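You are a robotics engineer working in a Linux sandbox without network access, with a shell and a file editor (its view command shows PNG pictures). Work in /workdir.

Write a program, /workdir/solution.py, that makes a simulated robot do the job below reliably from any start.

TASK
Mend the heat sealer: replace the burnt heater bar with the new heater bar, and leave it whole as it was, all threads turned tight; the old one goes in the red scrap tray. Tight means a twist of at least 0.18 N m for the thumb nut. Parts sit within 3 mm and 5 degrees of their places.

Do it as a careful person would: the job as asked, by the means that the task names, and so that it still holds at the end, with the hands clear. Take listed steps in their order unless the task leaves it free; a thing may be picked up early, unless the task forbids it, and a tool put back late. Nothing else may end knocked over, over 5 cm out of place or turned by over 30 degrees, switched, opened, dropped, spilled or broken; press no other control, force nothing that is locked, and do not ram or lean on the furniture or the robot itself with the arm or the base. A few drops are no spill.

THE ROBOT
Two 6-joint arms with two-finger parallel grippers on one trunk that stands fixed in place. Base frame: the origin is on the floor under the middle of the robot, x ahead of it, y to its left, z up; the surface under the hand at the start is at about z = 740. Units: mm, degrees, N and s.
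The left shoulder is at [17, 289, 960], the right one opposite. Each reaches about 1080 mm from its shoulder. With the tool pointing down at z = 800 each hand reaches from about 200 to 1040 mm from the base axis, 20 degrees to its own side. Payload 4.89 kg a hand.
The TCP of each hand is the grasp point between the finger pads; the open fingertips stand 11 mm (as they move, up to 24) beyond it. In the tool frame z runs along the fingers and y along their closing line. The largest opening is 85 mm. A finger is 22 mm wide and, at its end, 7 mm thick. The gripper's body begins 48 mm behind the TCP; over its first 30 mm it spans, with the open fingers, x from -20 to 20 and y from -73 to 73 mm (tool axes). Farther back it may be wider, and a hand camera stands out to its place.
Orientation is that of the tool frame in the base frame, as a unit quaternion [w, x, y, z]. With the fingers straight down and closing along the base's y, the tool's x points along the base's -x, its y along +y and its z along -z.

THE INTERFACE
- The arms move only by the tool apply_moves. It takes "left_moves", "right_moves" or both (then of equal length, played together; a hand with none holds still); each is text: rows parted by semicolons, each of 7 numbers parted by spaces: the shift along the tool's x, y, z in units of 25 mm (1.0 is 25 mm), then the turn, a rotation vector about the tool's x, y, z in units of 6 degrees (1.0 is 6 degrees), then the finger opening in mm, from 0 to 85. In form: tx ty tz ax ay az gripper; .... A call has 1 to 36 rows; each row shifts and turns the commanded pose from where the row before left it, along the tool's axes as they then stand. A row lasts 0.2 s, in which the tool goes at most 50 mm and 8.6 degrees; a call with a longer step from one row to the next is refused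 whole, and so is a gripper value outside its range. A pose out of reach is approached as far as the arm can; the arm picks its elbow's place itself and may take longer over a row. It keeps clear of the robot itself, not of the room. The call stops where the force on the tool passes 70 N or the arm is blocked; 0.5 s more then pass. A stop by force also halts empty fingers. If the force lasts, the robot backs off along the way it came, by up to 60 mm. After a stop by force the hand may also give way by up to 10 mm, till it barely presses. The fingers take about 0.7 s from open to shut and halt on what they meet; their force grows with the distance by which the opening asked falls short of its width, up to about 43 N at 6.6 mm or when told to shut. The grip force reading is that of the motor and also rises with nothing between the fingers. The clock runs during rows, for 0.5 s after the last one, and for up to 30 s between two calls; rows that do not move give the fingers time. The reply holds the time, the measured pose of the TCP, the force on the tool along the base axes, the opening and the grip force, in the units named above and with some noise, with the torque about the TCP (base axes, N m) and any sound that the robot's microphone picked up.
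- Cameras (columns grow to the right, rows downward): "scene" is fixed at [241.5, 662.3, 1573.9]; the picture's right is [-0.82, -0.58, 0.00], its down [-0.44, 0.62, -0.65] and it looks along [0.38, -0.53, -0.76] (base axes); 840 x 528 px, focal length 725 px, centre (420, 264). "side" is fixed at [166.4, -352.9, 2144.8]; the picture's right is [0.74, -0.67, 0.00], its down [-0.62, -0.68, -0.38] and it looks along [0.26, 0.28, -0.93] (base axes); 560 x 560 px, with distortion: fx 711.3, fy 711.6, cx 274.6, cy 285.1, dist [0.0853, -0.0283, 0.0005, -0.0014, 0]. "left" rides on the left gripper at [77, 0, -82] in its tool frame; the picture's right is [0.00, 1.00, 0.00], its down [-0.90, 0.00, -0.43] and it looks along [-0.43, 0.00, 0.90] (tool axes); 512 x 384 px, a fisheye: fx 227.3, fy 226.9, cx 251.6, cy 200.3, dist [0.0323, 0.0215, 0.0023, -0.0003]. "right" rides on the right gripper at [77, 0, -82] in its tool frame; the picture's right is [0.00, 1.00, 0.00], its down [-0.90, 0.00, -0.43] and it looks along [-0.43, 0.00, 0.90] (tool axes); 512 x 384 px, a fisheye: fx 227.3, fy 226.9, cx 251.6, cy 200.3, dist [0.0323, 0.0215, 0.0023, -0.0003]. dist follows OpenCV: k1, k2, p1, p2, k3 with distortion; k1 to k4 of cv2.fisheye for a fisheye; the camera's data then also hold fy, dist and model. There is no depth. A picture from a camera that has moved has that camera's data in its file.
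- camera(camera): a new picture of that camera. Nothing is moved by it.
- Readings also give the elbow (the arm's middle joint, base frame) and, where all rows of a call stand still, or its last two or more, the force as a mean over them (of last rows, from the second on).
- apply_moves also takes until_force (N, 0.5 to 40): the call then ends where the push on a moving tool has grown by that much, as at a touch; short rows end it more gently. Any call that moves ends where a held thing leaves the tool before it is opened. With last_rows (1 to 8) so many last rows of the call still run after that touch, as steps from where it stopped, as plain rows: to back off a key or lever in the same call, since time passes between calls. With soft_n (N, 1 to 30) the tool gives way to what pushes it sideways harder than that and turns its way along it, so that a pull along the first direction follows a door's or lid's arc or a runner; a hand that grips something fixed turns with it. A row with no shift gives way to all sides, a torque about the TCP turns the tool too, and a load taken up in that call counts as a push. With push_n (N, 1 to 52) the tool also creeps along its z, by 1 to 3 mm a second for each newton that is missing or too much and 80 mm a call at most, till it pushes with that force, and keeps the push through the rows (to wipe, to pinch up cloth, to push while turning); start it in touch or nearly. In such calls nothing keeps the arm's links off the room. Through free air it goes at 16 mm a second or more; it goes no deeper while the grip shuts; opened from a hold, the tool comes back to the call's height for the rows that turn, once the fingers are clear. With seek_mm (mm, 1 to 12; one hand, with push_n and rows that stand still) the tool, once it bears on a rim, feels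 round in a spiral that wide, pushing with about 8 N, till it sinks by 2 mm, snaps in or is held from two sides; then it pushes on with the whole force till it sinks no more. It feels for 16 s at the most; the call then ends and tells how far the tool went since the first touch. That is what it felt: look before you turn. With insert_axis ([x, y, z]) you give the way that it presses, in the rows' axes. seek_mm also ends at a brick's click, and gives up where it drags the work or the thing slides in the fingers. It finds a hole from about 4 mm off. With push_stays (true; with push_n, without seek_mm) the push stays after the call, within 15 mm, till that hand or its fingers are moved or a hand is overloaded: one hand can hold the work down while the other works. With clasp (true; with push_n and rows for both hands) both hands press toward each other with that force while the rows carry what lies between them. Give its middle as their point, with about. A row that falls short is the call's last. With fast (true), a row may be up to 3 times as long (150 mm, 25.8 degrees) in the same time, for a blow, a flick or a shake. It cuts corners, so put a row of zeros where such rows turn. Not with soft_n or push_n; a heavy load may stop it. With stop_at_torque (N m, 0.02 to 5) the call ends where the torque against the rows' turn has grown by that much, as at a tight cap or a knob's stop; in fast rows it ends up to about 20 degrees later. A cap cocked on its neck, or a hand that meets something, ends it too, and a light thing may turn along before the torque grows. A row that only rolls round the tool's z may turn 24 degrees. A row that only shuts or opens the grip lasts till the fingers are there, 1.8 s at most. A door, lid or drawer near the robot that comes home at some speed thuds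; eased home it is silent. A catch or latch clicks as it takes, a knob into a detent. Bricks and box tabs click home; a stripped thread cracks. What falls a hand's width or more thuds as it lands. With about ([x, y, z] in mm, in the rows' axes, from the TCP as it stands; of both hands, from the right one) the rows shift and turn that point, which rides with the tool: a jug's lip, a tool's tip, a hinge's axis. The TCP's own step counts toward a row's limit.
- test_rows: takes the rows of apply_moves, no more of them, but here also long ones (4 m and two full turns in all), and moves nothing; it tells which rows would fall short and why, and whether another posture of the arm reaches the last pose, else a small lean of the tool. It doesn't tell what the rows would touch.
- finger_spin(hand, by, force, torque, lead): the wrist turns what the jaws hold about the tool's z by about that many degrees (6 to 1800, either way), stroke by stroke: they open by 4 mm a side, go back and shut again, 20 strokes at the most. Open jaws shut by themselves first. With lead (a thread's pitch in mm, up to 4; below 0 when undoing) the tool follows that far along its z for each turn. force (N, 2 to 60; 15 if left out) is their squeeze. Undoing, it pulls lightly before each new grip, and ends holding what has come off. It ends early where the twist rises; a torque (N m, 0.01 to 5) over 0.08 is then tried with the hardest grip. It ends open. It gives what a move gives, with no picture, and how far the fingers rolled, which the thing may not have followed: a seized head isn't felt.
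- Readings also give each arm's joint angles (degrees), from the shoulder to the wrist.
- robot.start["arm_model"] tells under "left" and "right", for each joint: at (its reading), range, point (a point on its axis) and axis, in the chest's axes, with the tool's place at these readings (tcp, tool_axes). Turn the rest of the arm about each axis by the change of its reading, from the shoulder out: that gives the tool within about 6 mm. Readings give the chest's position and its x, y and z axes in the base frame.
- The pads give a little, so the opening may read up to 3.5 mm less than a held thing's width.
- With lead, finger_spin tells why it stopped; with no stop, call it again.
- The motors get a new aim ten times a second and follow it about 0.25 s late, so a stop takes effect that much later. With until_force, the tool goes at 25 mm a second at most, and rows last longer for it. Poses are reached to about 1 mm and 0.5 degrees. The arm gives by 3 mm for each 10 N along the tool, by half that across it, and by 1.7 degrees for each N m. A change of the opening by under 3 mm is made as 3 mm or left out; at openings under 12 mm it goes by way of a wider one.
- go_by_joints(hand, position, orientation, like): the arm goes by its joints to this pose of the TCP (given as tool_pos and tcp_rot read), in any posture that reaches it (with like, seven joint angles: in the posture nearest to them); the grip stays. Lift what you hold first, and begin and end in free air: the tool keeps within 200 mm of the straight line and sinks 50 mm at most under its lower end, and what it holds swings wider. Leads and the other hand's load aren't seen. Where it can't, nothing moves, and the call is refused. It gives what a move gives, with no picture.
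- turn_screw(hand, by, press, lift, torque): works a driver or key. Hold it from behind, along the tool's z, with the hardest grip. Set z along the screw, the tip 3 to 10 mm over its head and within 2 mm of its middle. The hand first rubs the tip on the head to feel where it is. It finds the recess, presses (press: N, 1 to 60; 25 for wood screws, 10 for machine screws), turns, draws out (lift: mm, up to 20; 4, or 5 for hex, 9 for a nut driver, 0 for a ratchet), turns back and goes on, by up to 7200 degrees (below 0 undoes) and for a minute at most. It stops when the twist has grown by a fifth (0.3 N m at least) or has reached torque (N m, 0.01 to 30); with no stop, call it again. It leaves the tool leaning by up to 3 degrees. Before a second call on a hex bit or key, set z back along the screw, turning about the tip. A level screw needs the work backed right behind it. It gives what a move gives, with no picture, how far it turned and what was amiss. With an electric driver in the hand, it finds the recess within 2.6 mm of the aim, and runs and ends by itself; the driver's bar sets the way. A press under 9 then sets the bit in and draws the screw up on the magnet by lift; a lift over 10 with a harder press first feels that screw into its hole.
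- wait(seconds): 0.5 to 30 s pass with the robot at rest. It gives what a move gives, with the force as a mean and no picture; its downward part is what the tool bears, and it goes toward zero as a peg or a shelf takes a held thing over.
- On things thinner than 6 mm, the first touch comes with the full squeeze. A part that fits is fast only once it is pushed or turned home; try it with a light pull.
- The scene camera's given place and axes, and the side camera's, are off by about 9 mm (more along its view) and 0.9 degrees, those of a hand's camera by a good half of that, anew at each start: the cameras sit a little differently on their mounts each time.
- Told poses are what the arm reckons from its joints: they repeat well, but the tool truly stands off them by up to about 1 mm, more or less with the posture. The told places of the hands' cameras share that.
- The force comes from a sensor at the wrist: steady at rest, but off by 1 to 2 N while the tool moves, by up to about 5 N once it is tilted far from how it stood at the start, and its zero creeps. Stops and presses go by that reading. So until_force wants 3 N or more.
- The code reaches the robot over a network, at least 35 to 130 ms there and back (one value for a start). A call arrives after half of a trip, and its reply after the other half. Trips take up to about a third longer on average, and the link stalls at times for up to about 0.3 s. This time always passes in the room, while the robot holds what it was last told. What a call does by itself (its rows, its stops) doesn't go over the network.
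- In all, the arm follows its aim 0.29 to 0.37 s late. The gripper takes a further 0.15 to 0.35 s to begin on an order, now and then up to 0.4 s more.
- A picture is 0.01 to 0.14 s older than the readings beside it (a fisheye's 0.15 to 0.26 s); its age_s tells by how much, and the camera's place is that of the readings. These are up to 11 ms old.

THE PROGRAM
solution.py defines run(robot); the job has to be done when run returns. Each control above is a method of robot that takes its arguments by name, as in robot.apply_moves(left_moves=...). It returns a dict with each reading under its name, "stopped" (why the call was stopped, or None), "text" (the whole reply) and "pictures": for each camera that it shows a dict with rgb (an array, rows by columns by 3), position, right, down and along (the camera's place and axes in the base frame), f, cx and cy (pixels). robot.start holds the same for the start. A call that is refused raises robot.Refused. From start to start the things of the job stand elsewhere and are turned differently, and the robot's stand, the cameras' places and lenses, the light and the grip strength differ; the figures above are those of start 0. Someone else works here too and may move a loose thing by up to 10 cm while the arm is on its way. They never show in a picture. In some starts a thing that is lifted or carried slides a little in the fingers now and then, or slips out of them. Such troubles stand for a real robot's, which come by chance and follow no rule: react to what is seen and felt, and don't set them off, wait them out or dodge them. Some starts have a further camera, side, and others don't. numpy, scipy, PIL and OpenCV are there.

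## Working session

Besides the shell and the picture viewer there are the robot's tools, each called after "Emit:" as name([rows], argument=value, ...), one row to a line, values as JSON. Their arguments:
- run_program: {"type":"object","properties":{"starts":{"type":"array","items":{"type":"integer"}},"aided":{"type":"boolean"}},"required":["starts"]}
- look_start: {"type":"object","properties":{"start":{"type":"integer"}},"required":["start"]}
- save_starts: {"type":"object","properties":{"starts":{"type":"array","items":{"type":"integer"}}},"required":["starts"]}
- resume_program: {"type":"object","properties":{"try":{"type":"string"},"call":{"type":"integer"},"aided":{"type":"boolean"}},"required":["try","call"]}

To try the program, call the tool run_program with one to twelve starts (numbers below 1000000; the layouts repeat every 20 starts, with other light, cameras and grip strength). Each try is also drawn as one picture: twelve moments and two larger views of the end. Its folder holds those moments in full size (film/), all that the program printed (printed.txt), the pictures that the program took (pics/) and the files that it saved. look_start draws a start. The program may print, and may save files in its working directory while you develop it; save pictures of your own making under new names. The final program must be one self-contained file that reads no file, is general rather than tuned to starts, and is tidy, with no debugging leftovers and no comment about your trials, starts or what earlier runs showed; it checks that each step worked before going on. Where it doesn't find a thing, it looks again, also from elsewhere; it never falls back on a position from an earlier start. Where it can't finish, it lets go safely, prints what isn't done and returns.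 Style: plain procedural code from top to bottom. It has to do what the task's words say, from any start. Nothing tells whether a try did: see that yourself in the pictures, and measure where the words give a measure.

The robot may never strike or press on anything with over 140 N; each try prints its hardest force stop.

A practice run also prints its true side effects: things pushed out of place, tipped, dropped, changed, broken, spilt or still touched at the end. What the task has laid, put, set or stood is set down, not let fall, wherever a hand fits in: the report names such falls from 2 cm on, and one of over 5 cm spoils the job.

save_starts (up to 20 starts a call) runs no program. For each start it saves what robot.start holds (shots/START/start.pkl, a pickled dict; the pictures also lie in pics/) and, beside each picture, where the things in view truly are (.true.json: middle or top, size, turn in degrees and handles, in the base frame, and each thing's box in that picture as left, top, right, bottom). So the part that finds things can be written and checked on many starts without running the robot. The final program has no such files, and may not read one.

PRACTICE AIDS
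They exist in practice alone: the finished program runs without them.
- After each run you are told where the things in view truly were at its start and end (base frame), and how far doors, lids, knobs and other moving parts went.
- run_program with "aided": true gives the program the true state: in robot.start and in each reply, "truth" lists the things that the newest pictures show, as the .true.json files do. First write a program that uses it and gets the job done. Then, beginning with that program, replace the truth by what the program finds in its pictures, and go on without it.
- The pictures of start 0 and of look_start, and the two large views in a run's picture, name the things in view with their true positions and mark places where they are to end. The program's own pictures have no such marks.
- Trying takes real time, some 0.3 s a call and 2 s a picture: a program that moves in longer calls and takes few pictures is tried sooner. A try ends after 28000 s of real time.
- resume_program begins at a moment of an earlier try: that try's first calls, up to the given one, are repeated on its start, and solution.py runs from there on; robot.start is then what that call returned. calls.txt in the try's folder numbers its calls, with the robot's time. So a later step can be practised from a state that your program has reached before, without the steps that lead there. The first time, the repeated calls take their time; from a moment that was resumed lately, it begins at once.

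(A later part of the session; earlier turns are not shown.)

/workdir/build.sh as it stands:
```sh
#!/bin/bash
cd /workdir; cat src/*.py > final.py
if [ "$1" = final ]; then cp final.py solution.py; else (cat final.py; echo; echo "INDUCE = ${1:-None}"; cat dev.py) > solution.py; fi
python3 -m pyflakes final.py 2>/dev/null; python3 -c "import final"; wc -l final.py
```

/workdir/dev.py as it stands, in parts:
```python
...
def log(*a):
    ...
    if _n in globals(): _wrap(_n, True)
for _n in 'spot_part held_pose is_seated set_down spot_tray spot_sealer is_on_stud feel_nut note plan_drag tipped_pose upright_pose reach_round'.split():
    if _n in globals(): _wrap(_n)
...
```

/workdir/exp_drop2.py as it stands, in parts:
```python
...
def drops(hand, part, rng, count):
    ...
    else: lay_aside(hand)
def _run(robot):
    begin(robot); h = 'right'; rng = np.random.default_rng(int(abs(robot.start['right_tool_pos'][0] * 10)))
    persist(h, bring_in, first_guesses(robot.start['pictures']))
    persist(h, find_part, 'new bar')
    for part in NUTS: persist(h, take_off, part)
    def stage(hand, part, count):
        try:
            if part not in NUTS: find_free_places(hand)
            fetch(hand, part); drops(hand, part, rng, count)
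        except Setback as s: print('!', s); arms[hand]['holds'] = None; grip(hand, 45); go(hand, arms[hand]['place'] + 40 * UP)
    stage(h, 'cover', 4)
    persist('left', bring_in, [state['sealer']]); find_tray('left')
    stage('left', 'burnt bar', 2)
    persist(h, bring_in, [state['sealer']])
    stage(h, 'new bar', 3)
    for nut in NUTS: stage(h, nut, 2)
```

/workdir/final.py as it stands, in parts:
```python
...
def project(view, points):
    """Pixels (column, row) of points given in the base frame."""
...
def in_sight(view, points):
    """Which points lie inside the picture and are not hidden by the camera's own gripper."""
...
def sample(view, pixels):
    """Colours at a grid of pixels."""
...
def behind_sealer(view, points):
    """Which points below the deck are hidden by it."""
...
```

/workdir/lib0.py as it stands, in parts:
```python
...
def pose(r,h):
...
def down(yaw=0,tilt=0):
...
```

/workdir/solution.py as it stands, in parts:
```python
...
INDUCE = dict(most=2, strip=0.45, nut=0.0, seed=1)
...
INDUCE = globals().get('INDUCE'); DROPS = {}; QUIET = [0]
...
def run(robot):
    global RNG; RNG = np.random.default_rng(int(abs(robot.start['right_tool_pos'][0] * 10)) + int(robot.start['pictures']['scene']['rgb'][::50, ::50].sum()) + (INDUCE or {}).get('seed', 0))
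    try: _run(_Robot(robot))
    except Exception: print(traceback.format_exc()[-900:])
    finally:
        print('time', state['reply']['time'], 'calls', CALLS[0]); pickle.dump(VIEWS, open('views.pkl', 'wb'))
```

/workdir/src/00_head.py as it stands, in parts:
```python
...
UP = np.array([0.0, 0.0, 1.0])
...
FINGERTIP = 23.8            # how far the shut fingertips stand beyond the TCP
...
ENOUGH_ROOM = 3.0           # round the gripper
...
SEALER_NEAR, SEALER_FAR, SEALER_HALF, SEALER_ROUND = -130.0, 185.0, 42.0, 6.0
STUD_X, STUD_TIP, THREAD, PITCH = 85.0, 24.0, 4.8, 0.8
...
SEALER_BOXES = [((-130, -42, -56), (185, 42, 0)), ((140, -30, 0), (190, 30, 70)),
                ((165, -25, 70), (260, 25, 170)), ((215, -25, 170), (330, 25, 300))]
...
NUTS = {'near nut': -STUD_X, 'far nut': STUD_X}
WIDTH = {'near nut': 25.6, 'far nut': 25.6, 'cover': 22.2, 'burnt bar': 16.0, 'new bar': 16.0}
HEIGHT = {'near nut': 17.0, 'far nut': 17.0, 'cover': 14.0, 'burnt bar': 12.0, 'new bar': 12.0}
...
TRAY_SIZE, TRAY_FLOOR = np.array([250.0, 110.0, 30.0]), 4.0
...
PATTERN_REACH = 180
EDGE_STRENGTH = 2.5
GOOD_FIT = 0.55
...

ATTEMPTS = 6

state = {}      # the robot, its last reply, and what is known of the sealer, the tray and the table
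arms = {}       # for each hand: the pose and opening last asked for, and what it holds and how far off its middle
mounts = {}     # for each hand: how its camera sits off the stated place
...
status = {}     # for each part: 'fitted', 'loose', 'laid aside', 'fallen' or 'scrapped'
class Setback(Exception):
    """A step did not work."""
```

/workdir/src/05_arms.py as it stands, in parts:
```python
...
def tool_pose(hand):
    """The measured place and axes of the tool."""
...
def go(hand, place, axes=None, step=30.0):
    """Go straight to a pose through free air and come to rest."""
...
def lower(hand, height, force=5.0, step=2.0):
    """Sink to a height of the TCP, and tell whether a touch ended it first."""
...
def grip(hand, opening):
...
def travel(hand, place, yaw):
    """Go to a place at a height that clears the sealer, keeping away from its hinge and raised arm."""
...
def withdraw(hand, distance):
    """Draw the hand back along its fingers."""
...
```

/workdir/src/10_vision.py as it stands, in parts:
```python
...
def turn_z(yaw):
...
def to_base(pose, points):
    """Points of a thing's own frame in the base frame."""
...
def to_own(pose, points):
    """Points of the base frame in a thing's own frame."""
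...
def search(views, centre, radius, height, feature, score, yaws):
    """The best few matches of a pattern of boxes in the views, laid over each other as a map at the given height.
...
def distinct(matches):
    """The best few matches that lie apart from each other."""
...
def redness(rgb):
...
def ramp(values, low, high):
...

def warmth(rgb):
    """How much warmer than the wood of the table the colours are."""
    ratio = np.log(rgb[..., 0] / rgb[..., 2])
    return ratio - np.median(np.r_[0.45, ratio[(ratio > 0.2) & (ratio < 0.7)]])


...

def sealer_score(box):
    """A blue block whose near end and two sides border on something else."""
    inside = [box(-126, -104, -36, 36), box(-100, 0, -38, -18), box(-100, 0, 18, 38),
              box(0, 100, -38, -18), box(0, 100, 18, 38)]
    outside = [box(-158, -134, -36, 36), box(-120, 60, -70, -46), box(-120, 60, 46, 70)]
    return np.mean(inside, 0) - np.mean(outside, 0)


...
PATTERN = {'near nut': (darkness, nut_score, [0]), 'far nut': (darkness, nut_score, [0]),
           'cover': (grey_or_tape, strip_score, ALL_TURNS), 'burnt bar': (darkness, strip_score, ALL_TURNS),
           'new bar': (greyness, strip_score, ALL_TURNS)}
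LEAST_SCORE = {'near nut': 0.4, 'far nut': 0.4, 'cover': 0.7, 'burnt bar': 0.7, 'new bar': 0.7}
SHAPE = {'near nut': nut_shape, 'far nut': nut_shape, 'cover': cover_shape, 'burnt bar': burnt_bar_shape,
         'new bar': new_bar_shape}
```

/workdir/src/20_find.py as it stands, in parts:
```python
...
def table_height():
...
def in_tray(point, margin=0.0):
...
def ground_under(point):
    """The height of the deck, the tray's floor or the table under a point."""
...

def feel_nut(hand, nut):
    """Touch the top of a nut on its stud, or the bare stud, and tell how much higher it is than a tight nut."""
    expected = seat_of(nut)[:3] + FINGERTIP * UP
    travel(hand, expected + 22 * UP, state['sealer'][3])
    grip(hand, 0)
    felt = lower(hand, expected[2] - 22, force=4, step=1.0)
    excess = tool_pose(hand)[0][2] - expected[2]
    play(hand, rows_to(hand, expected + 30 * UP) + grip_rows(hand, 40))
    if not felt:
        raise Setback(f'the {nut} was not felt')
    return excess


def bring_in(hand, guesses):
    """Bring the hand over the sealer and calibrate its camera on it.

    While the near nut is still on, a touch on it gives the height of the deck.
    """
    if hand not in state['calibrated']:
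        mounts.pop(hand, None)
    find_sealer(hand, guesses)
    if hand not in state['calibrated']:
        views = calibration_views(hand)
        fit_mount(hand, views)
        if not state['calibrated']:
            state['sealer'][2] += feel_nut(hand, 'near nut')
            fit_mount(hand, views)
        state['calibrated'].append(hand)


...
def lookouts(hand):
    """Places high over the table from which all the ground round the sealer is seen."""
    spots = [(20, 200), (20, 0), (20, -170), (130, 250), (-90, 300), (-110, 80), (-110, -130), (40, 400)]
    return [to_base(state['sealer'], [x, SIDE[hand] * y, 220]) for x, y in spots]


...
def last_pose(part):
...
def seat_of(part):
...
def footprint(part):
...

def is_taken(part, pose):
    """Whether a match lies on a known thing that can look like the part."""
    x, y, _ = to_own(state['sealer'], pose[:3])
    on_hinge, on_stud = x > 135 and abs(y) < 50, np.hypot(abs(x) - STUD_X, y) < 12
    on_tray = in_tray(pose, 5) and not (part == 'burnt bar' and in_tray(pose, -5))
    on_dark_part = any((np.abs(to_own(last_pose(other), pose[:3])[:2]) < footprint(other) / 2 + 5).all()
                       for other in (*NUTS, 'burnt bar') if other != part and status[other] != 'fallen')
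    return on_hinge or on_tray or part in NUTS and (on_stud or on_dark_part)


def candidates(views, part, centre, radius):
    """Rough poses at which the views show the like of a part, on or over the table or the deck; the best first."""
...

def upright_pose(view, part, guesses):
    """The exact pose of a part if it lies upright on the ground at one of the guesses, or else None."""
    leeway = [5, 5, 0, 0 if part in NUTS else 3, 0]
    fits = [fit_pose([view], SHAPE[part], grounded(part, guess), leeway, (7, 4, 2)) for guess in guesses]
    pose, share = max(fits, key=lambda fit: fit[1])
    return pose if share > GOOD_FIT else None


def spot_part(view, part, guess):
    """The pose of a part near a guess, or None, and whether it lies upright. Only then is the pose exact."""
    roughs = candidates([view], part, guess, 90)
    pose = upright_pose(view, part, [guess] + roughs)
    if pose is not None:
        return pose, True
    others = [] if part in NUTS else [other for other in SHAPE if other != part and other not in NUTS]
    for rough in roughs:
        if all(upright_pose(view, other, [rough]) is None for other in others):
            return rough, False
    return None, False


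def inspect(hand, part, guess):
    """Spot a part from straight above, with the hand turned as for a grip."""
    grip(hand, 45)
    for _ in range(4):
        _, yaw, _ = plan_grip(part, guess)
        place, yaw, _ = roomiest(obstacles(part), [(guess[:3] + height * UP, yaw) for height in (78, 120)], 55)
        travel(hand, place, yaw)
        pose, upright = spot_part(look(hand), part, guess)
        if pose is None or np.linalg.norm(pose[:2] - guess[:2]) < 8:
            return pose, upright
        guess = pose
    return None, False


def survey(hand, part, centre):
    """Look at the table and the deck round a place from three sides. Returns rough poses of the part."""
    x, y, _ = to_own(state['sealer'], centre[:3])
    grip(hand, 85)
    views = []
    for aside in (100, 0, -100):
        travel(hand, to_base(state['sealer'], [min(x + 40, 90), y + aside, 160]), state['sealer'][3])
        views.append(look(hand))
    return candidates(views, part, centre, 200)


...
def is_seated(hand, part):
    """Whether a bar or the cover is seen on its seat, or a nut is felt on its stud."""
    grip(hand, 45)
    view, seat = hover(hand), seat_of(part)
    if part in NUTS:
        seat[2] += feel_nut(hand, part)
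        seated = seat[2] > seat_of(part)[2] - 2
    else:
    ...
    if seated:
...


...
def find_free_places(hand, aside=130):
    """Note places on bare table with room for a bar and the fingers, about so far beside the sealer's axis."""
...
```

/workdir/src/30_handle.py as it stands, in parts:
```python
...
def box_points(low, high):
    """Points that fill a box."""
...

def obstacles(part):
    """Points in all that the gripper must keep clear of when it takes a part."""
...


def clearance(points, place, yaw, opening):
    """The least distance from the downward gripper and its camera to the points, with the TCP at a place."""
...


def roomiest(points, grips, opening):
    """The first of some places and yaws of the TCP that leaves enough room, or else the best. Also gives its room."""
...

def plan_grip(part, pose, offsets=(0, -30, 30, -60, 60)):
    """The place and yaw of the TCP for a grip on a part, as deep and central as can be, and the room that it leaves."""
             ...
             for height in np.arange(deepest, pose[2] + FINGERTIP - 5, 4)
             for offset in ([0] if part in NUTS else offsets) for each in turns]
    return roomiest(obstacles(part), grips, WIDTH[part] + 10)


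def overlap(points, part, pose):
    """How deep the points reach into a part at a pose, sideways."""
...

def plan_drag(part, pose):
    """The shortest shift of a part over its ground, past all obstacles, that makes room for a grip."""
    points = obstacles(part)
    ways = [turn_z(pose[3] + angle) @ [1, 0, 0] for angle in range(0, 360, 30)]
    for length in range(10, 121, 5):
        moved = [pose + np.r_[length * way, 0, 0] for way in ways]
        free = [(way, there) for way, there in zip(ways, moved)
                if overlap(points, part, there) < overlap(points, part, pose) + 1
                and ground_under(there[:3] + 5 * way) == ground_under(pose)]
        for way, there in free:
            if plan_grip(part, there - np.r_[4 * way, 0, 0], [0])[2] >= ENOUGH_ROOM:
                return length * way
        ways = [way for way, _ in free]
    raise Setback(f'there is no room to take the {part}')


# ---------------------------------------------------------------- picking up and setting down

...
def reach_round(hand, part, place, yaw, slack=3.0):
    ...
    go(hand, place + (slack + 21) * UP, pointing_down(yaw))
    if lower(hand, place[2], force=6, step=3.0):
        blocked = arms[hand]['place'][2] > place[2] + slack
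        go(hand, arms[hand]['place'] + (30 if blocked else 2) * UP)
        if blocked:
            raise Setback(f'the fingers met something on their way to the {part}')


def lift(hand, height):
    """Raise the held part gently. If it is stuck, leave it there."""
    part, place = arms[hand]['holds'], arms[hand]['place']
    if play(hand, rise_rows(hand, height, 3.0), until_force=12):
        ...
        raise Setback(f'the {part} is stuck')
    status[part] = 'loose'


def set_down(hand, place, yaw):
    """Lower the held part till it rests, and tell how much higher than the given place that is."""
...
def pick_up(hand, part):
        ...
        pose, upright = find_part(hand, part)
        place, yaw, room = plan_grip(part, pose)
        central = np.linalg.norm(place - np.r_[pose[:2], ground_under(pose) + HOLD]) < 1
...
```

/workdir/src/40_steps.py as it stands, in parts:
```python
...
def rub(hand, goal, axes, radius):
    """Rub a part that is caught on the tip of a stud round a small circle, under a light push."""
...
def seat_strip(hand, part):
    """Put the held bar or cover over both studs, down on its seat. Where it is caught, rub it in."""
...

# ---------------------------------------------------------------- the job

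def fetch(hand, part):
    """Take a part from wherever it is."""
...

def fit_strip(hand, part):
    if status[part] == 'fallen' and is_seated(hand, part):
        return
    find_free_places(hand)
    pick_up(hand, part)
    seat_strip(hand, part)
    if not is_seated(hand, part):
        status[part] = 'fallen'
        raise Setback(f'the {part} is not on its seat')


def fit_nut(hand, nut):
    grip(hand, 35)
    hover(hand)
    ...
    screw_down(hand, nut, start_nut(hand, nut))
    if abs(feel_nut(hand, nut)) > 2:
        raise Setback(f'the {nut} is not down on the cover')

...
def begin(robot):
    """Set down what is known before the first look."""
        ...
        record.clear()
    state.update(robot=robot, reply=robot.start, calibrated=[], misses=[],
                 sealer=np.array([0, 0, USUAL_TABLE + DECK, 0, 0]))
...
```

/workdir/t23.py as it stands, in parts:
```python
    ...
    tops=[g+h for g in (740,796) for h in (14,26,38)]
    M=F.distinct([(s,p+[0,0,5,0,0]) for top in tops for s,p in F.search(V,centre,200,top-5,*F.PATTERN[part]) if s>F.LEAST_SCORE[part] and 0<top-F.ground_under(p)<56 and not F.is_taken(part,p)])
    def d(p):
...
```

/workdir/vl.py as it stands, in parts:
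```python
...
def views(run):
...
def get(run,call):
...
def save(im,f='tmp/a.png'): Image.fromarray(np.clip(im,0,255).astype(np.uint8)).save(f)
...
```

View /workdir/tmp/a.png

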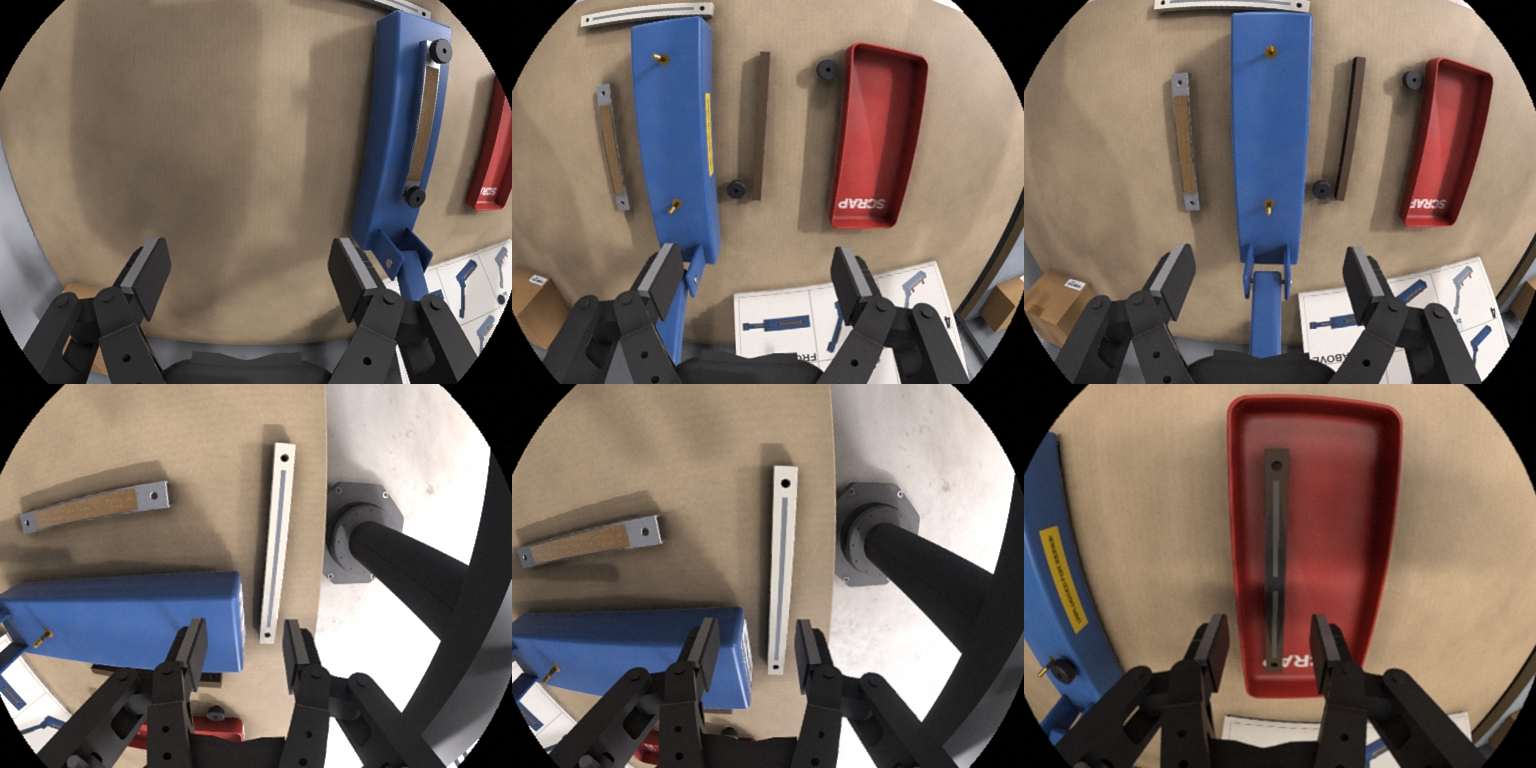

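```bash
cd /workdir && python3 - <<'E'
def sub(f,a,b,n=1):
    s=open(f).read(); assert s.count(a)>=1,(f,a); open(f,'w').write(s.replace(a,b) if n==0 else s.replace(a,b,n))
def cut(f,a,b,new):
    s=open(f).read(); i=s.index(a); j=s.index(b,i); open(f,'w').write(s[:i]+new+s[j:])
H,A,V,Fd,Ha,S=['src/'+x for x in '00_head.py 05_arms.py 10_vision.py 20_find.py 30_handle.py 40_steps.py'.split()]
sub(H,"ATTEMPTS = 6","ATTEMPTS = 10")
cut(V,"def warmth(","def sealer_score(",'''def wood(rgb):
    """The usual colour of the table among some colours."""
    ratio = np.log(rgb[..., 0] / rgb[..., 2])
    return np.median(np.vstack([USUAL_WOOD, rgb[(ratio > 0.2) & (ratio < 0.7)]]), 0)


def warmth(rgb):
    """How much warmer than the table the colours are."""
    red, _, blue = wood(rgb)
    return np.log(rgb[..., 0] / rgb[..., 2] * blue / red)


def greyness(rgb):
    return np.interp(warmth(rgb), [-0.78, -0.6, -0.24, -0.07], [0, 1, 1, 0]) * ramp(rgb.max(-1), 40, 80)


def grey_or_tape(rgb):
    return greyness(rgb) + ramp(warmth(rgb), 0.1, 0.25) * (1 - redness(rgb))


def darkness(rgb):
    """How much darker than the table the colours are; the tray's red and the sealer's blue count as light."""
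    shade = np.maximum(np.log(wood(rgb).max() / rgb.max(-1)), 0)
    return shade - redness(rgb) - np.clip(2 * np.log(rgb[..., 2] / rgb[..., 0]) - 0.4, 0, 0.6)


''')
sub(H,"EDGE_STRENGTH = 2.5","USUAL_WOOD = (160, 135, 102)\nEDGE_STRENGTH = 2.5")
sub(Fd,"spots = [(20, 200), (20, 0),","spots = [(0, 180), (20, 0),")
sub(Fd,"[min(x + 40, 90), y + aside, 160]","[min(x + 10, 90), y + aside, 180]")
sub(Fd,"return candidates(views, part, centre, 200)","return candidates(views, part, centre, 230)")
sub(Fd,'''    others = [] if part in NUTS else [other for other in SHAPE if other != part and other not in NUTS]
    for rough in roughs:
        if all(upright_pose(view, other, [rough]) is None for other in others):
            return rough, False
    return None, False
''','''    for rough in roughs:
        others = [upright_pose(view, other, [rough, last_pose(other)])
                  for other in ('cover', 'new bar') if other != part and other in places and part not in NUTS]
        if not any(other is not None and abs(to_own(other, rough[:3])[1]) < 13 and np.linalg.norm((other - rough)[:2]) < 45
                   and abs(np.sin(np.radians(other[3] - rough[3]))) < 0.1 for other in others):
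            return rough, False
    return None, False
''')
cut(Fd,"def feel_nut(","def bring_in(",'''def feel(hand, top):
    """Touch a place from above with the shut fingers, and tell how much higher than that the thing there is."""
    expected = top[:3] + FINGERTIP * UP
    travel(hand, expected + 22 * UP, state['sealer'][3])
    grip(hand, 0)
    felt = lower(hand, expected[2] - 22, force=4, step=1.0)
    excess = tool_pose(hand)[0][2] - expected[2]
    go(hand, expected + 25 * UP)
    if not felt:
        raise Setback('nothing was felt where a part of the sealer should be')
    return excess


''')
sub(Fd,"feel_nut(hand, 'near nut')","feel(hand, seat_of('near nut'))")
sub(Fd,"seat[2] += feel_nut(hand, part)","seat[2] += feel(hand, seat)")
sub(S,"abs(feel_nut(hand, nut)) > 2","abs(feel(hand, seat_of(nut))) > 2")
sub(S,'''# ---------------------------------------------------------------- the job
''','''def press_home(hand, part):
    """Feel that both ends of a seated part are down. An end that hangs on its stud is rubbed till it drops."""
    for x in (-62, 62):
        top = to_base(seat_of(part), [x, 0, 0])
        for radius in (1.5, 2.2, 3.0, 3.0):
            if feel(hand, top) < 0.8:
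                break
            go(hand, top + (FINGERTIP + 6) * UP)
            rub(hand, top + FINGERTIP * UP, arms[hand]['axes'], radius)
        else:
            raise Setback(f'the {part} is not fully down')


# ---------------------------------------------------------------- the job
''')
cut(S,"def fit_strip(","def fit_nut(",'''def fit_strip(hand, part):
    if status[part] != 'fallen' or not is_seated(hand, part):
        find_free_places(hand)
        fetch(hand, part)
        seat_strip(hand, part)
        if not is_seated(hand, part):
            status[part] = 'fallen'
            raise Setback(f'the {part} is not on its seat')
    if part == 'cover':
        press_home(hand, part)


''')
sub(S,"misses=[],","misses=[], bumps=[],")
cut(Ha,"def obstacles(","def clearance(",'''def obstacles(part, shoving=False):
    """Points in all that the gripper must keep clear of when it takes a part; for shoving, without loose bars."""
    boxes = SEALER_BOXES + [((x - 3, -3, 0), (x + 3, 3, STUD_TIP)) for x in NUTS.values()]
    points = [to_base(state['sealer'], box_points(*box)) for box in boxes] + ([] if shoving else state['bumps'])
    for other in places:
        if other != part and status[other] != 'fallen' and (not shoving or other in NUTS or status[other] == 'fitted'):
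            half = footprint(other) / 2
            points.append(to_base(last_pose(other), box_points([*-half, -HEIGHT[other]], [*half, 0])))
    if 'tray' in state:
        tray = box_points(-TRAY_SIZE / 2, TRAY_SIZE / 2)
        points.append(to_base(state['tray'], tray[(np.abs(tray[:, :2]) > TRAY_SIZE[:2] / 2 - 8).any(1)]))
    return np.vstack(points)


''')
sub(Ha,"def plan_grip(part, pose, offsets=(0, -30, 30, -60, 60)):","def plan_grip(points, part, pose):")
sub(Ha,"else offsets) for each in turns]\n    return roomiest(obstacles(part), grips","else [0, -30, 30, -60, 60]) for each in turns]\n    return roomiest(points, grips")
cut(Ha,"def plan_drag(","# ---------------------------------------------------------------- picking",'''def plan_drag(part, pose):
    """The shortest shift of a part over its ground that makes room for a grip; if need be it shoves a loose bar."""
    nearest = min(to_own(state['sealer'], pose[:3])[0] - 1, SEALER_NEAR)
    for points in (obstacles(part), obstacles(part, shoving=True)):
        ways = [np.r_[turn_z(pose[3] + angle)[:, 0], 0, 0] for angle in range(0, 360, 30)]
        for length in range(10, 121, 5):
            ways = [way for way in ways if overlap(points, part, pose + length * way) < overlap(points, part, pose) + 1
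                    and ground_under(pose + (length + 5) * way) == ground_under(pose)
                    and to_own(state['sealer'], (pose + length * way)[:3])[0] > nearest]
            for way in ways:
                if plan_grip(points, part, pose + (length - 4) * way)[2] >= ENOUGH_ROOM:
                    return length * way[:3]
    raise Setback(f'there is no room to take the {part}')


''')
sub(Ha,"place, yaw, room = plan_grip(part, pose)","place, yaw, room = plan_grip(obstacles(part), part, pose)")
sub(Fd,'''        _, yaw, _ = plan_grip(part, guess)
        place, yaw, _ = roomiest(obstacles(part), [''','''        points = obstacles(part)
        _, yaw, _ = plan_grip(points, part, guess)
        place, yaw, _ = roomiest(points, [''')
cut(Ha,"    if lower(hand, place[2], force=6, step=3.0):\n        blocked","def lift(",'''    if lower(hand, place[2], force=6, step=3.0):
        stop = arms[hand]['place']
        if stop[2] > place[2] + slack:
            state['bumps'] += [stop + turn_z(yaw) @ [0, side * (WIDTH[part] / 2 + 9), -FINGERTIP] for side in (-1, 1)]
            withdraw(hand, 30)
            raise Setback(f'the fingers met something on their way to the {part}')
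        withdraw(hand, 2)


''')
sub(Ha,"    status[part] = 'loose'\n\n\ndef set_down","    status[part], state['bumps'] = 'loose', []\n\n\ndef set_down")
sub('dev.py',"feel_nut note","feel note")
E
./build.sh "dict(most=2, strip=0.45, nut=0.0, seed=1)"; sed -i 's/F.search(V,centre,200/F.search(V,centre,230/' t23.py; python3 t23.py strip | grep bur; python3 t23.py nut; python3 - <<'E'
from vl import *
for R,ks,c in [('019_start15',(363,365,367),(581,4)),('019_start15',(370,),(430,-160)),('019_start15',(372,),(430,-160)),('019_start15',(342,),(581,4)),('019_start6',(242,),(545,284))]:
    V=[get(R,k) for k in ks]
    M=F.distinct([m for h in (749,761,773) for m in F.search(V,np.array(c),230 if len(ks)>1 else 90,h,*F.PATTERN['burnt bar'])])
    print([('%.2f'%s,p[:3].round().tolist()) for s,p in M[:3]])
E
```

```text
1465 final.py
1.9 bur t57 [-8 12 22] 1.97[ 3 -2 -6] 1.01at[ -2 196 -30] 5
1.10 bur t0 [-5 12  6] 1.89[4 3 2] 1.04at[ -4 201 -42] 5
10.6 bur t0 [  0  79 -50] 1.38[ 0 -1  2] 1.15at[ -2 -54 -42] 4
10.7 bur t0 [  0 106 -50] 1.47[ 3 -2  2] 1.08at[  0 200 -42] 4
10.8 bur t90 [-7  9  8] 2.33[ 1  4 -2] 1.20at[-12 -44 -18] 5
13.7 bur t0 [  0  84 -50] 1.37[0 0 2] 1.01at[ -2 196 -30] 3
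13.8 bur t0 [  0 106 -50] 1.40[ 3 -2  2] 1.14at[  0 200 -42] 5
13.9 bur t21 [-7 11 22] 2.17[ 1 -1 -4] 1.09at[ -2 199 -42] 4
2.6 bur t0 [  5 108 -50] 1.36[ 1 -4  2] 1.06at[  0 199 -42] 3
2.7 bur t174 [-8 28 16] 2.05[ -3  -3 -18] 1.05at[ -1 198 -42] 3
6.6 bur t0 [ -3  71 -50] 1.26[2 1 2] 1.07at[  0 201 -42] 4
6.7 bur t0 [ -1 104 -50] 1.35[ 1 -3  2] 1.08at[  1 200 -42] 4
6.8 bur t90 [-7 20  8] 1.95[ 2  2 -2] 0.92at[  1 195 -30] 3
6.9 bur t90 [-8 19  8] 2.00[ 3  3 -2] 0.92at[ -2 195 -30] 4
8.5 bur t0 [ -1  83 -50] 1.39[1 0 2] 1.00at[  4 197 -30] 4
8.6 bur t0 [  1 105 -50] 1.42[ 2 -1  2] 1.12at[  0 200 -42] 4
8.7 bur t0 [ -2  74 -50] 1.37[3 0 2] 1.06at[  3 200 -42] 4
1.15 nea t180 [  3 -68 -48] 0.65[ 5 -2 -3] 1
1.16 nea t0 [  2 -58 -48] 0.64[-3  3 21] 1
1.17 far t42 [-67 -67 -45] 0.94[  0   1 -14] 1
11.4 nea t180 [  9 -58 -48] 1.05[-2  3  9] 1
13.16 nea t90 [-21 -58 -43] 0.89[-2  4  7] 1
13.17 nea t90 [-23 -69 -43] 0.83[ -1  -2 -14] 1
13.18 nea t90 [ 20 -57 -43] 0.86[-5  3 -1] 1
13.19 far t180 [ -2 -56 -48] 0.50[ 2  8 -3] 1
2.12 nea t180 [ -49 -174  -34] 0.97[ 4 -4 -4] 1
2.13 nea t180 [ -4 -96 -48] 1.08[ 2 -4 -3] 1
6.15 nea t0 [  16 -112  -48] 0.92[ 2 -3 -3] 1
6.16 nea t180 [  11 -136  -48] 1.08[ 4 -3 -3] 1
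6.17 far t180 [ -84 -193  -48] 0.87[ 3  1 -3] 1
6.18 far t180 [ 16 -82 -36] 0.82[  5  -3 -15] 1
7.10 far t0 [ -4 -77 -48] 0.81at[  20 -106  -42] 0.54[ 6  1 -3] 3
7.11 far t0 [  14 -107  -40] 1.33at[  16 -202  -42] 0.88[ 2 -2  2] 4
8.13 nea t180 [ -22 -262  -48] 1.31[ 4  0 -3] 0.87[-2 18 21] 2
8.14 nea t123 [ 10 -56 -41] 1.32[ 0  1 -7] 1
8.15 far t29 [  19 -136  -45] 1.33[  4  -3 -11] 1
8.16 far t43 [  16 -116  -32] 1.08[-2  4 -4] 1
0.6420514583587646
[('1.35', [431.0, -158.0, 749.0]), ('1.22', [590.0, 100.0, 749.0]), ('1.19', [584.0, -2.0, 749.0])]
[('1.27', [430.0, -158.0, 749.0]), ('0.72', [428.0, -182.0, 749.0]), ('0.64', [519.0, -149.0, 761.0])]
[('1.19', [430.0, -162.0, 749.0]), ('0.69', [433.0, -142.0, 749.0]), ('0.61', [520.0, -160.0, 773.0])]
[('1.16', [583.0, 6.0, 749.0]), ('0.60', [559.0, 4.0, 773.0]), ('0.46', [601.0, -0.0, 749.0])]
[('3.11', [547.0, 282.0, 749.0]), ('1.13', [571.0, 282.0, 749.0]), ('0.89', [521.0, 282.0, 749.0])]
```

```bash
cd /workdir && python3 - <<'E'
from vl import *
ims=[]
for k in (363,365,367,370):
    v=get('019_start15',k); g=np.stack(np.broadcast_arrays(np.arange(340,700,1.)[None],np.arange(-300,140,1.)[:,None],749.),-1)
    rgb=F.sample(v,F.project(v,g)); seen=F.in_sight(v,g)&~F.behind_sealer(v,g)
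    f=F.darkness(rgb); print(F.wood(rgb))
    ims.append(np.vstack([rgb*(.3+.7*seen[...,None]),np.repeat((100+130*f*seen)[...,None],3,-1)]))
save(np.hstack(ims))
E
```

```text
[183.54 160.25 132.58]
[166.   144.79 119.57]
[168.03 146.41 121.28]
[183.33 160.38 132.82]
```

View /workdir/tmp/a.png

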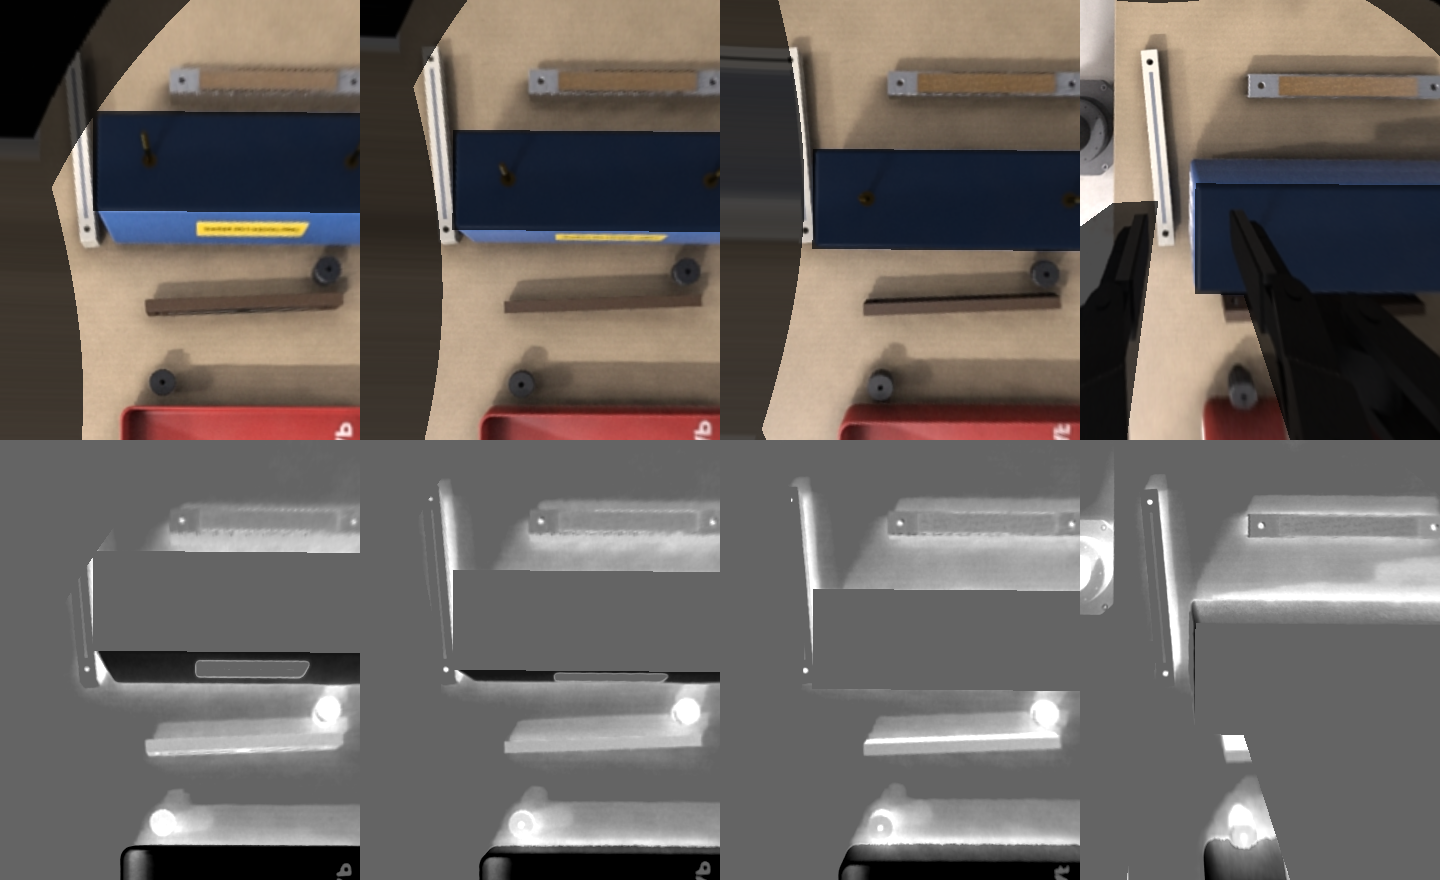

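```bash
cd /workdir && cat > ed.py <<'E'
def sub(f,a,b,n=1):
    s=open(f).read(); assert s.count(a)>=1,(f,a); open(f,'w').write(s.replace(a,b) if n==0 else s.replace(a,b,n))
def cut(f,a,b,new):
    s=open(f).read(); i=s.index(a); j=s.index(b,i); open(f,'w').write(s[:i]+new+s[j:])
H,A,V,Fd,Ha,S=['/workdir/src/'+x for x in '00_head.py 05_arms.py 10_vision.py 20_find.py 30_handle.py 40_steps.py'.split()]
E
python3 - <<'E'
from ed import *
cut(Fd,"def is_taken(","def upright_pose(",'''def is_near(part, pose, margin):
    """Whether a pose lies within a margin of where a part is known to be."""
    return status[part] != 'fallen' and (np.abs(to_own(last_pose(part), pose[:3])[:2]) < footprint(part) / 2 + margin).all()


def is_taken(part, pose):
    """Whether a match lies on a known thing, or a shadow, that can look like the part."""
    x, y, _ = to_own(state['sealer'], pose[:3])
    if x > 135 and abs(y) < 50 or in_tray(pose, 5) and not (part == 'burnt bar' and in_tray(pose, -5)):
        return True
    if part in NUTS:
        return np.hypot(abs(x) - STUD_X, y) < 12 or any(is_near(other, pose, 5) for other in {*NUTS, 'burnt bar'} - {part})
    return part == 'burnt bar' and (is_near('cover', pose, 20) or is_near('new bar', pose, 20))


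def candidates(views, part, centre, radius):
    """Rough poses at which the views show the like of a part, on or over the table or the deck; the likeliest first."""
    matches = [(score - np.linalg.norm(pose[:2] - centre[:2]) / 300, pose + [0, 0, 5, 0, 0])
               for ground in (table_height(), state['sealer'][2]) for height in ((12,) if part in NUTS else (9, 21, 33))
               for score, pose in search(views, centre, radius, ground + height, *PATTERN[part])
               if score > LEAST_SCORE[part] and abs(ground_under(pose) - ground) < 20 and not is_taken(part, pose)]
    return [pose for _, pose in distinct(matches)]


''')
E
./build.sh "dict(most=2, strip=0.45, nut=0.0, seed=2)"
python3 - <<'E'
s=open('/workdir/solution.py').read()
s+='''
def _run(robot):
    begin(robot); mounts['right'] = views_mount; state['sealer'] = views_sealer; arms['right']['opening'] = 32
    status.update({'near nut': 'laid aside', 'far nut': 'laid aside', 'burnt bar': 'scrapped'})
    press_home('right', 'cover'); is_seated('right', 'cover')
'''
from vl import *
d=views('019_start1')[348]
s+='views_mount = np.array(%r); views_sealer = np.array(%r); INDUCE = None\n'%(d['mounts']['right'].tolist(),d['sealer'].tolist())
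s=s.replace("int(robot.start['pictures']['scene']['rgb'][::50, ::50].sum())","0")
open('/workdir/solution.py','w').write(s)
E
sed -n '343,348p' runs/019_start1/calls.txt | cut -c1-120
```

```text
1470 final.py
343 721.2 s apply_moves
344 722.8 s apply_moves
345 724.3 s apply_moves
346 725.9 s apply_moves
347 727.8 s apply_moves
348 728.0 s camera
```

Emit:
resume_program(try="019_start1", call=345, aided=true)

```text
start 1: the program ran to its end; ended at 770 s after 19 calls; force stops 0; side effects: none; picture: runs/020_start1/film.png
truly, at the start (base frame, mm): new heater bar middle [596.0, -235.0, 746.0], turned -63.0 degrees; jaw cover middle [530.0, -50.0, 803.0], turned -90.0 degrees; thumb nut middle [445.0, -50.0, 818.0], turned -90.0 degrees; thumb nut middle [615.0, -50.0, 818.0], turned -90.0 degrees; red scrap tray top [540.0, 210.0, 744.0], turned -90.0 degrees; red scrap tray middle [540.0, 210.0, 755.0], turned -90.0 degrees; heat sealer arm middle [776.0, -50.0, 986.0], turned to 120.0 degrees (shut 0.0, open 120.0); leaflet middle [907.0, 340.0, 873.0], turned -97.0 degrees; returned heat sealer middle [558.0, -50.0, 801.0], turned -90.0 degrees
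truly, at the end (base frame, mm): new heater bar middle [530.0, -50.0, 802.0], turned -90.0 degrees; jaw cover middle [529.0, -49.0, 803.0], turned -90.0 degrees; thumb nut middle [445.0, -22.0, 804.0], turned -90.0 degrees; thumb nut middle [615.0, -21.0, 804.0], turned 90.0 degrees; burnt heater bar middle [542.0, 213.0, 750.0], turned -90.0 degrees; red scrap tray top [540.0, 210.0, 744.0], turned -90.0 degrees; returned heat sealer middle [557.0, -50.0, 801.0], turned -90.0 degrees; heat sealer arm middle [776.0, -50.0, 986.0], turned to 120.0 degrees (shut 0.0, open 120.0); red scrap tray middle [540.0, 210.0, 755.0], turned -90.0 degrees
truly, parts that move: heat sealer arm turns from 0 (shut) to 120 (open) degrees: 120 at the start, 120 to 120 on the way, 120 at the end
time 769.7 calls 19
```

```bash
cd /workdir; ls; wc -l src/*.py; cat build.sh; cat lg.sh; ls runs | tail -20
```

```text
build.sh
cases.py
dev.py
dl.py
ed.py
exp_drop.py
exp_drop2.py
final.py
last.sh
lg.sh
lib0.py
main0.py
mont.py
moved.py
moved0.py
pics
runs
shots
slides.py
solution.py
src
src_v1
src_v2
start0
t1.py
t10.py
t11.py
t12.py
t13.py
t14.py
t15.py
t16.py
t17.py
t18.py
t19.py
t2.py
t20.py
t21.py
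t22.py
t23.py
t3.py
t4.py
t5.py
t6.py
t7.py
t8.py
t9.py
tmp
vis.py
vl.py
   74 src/00_head.py
  147 src/05_arms.py
  391 src/10_vision.py
  339 src/20_find.py
  236 src/30_handle.py
  283 src/40_steps.py
 1470 total
#!/bin/bash
cd /workdir; cat src/*.py > final.py
if [ "$1" = final ]; then cp final.py solution.py; else (cat final.py; echo; echo "INDUCE = ${1:-None}"; cat dev.py) > solution.py; fi
python3 -m pyflakes final.py 2>/dev/null; python3 -c "import final"; wc -l final.py
#!/bin/bash
# lg.sh run from to [all]
python3 - "$@" <<'P'
import sys,re,pickle,numpy as np
run,a,b=sys.argv[1],int(sys.argv[2]),int(sys.argv[3]); mode=sys.argv[4] if len(sys.argv)>4 else ''
last=None
for l in open(f'/workdir/runs/{run}/log.txt'):
    m=re.match(r'\[(\d+) t',l)
    if not m: continue
    if ' camera ' in l:
        T=set(re.findall(r"\('(\w\w\w)[\w ]*', \[(.*?)\], (.*?), (.*?)\)",l)); seen=globals().setdefault('SEEN',set()); new=T-seen; seen|=T
        l=l.split(' camera')[0]+' cam '+' '.join('%s[%s]y%s t%s'%t for t in sorted(new))
        if not new: continue
    if not a<=int(m[1])<=b: continue
    mv=re.match(r'\[\d+ t\d+\] [lr] n',l)
    if mv and mode!='all' and '{' not in l: continue
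    if 'upright_pose' in l or (mode!='all' and re.search(r'\]    (inspect|survey|find_part|reach_round|note|pick_up|lay_aside|drag_clear|set_down|spot_tray) |>> (inspect|find_part|pick_up)',l)): continue
    l=re.sub(r' e \[.*?\]| T \[.*?\]','',l) if mode!='all' else l
    l=re.sub(r'stopped in row (\d+).*',r'STOP\1',l); l=re.sub(r'\(view, [\w ]+, \[.*?\]\)','',l); l=re.sub(r' t\d+\]',']',l,count=1)
    l=re.sub(r'(\d\.\d)\d+',r'\1',l)
    l=re.sub(r' +',' ',l).replace('.0,',',').replace('.0]',']').replace("'","").replace('until_force','uf')
    print(l.rstrip()[:200])
P
017_start6
017_start7
017_start8
018_start21
018_start22
018_start26
018_start27
018_start28
018_start33
018_start34
018_start35
019_start1
019_start10
019_start13
019_start15
019_start2
019_start6
019_start7
019_start8
020_start1
```

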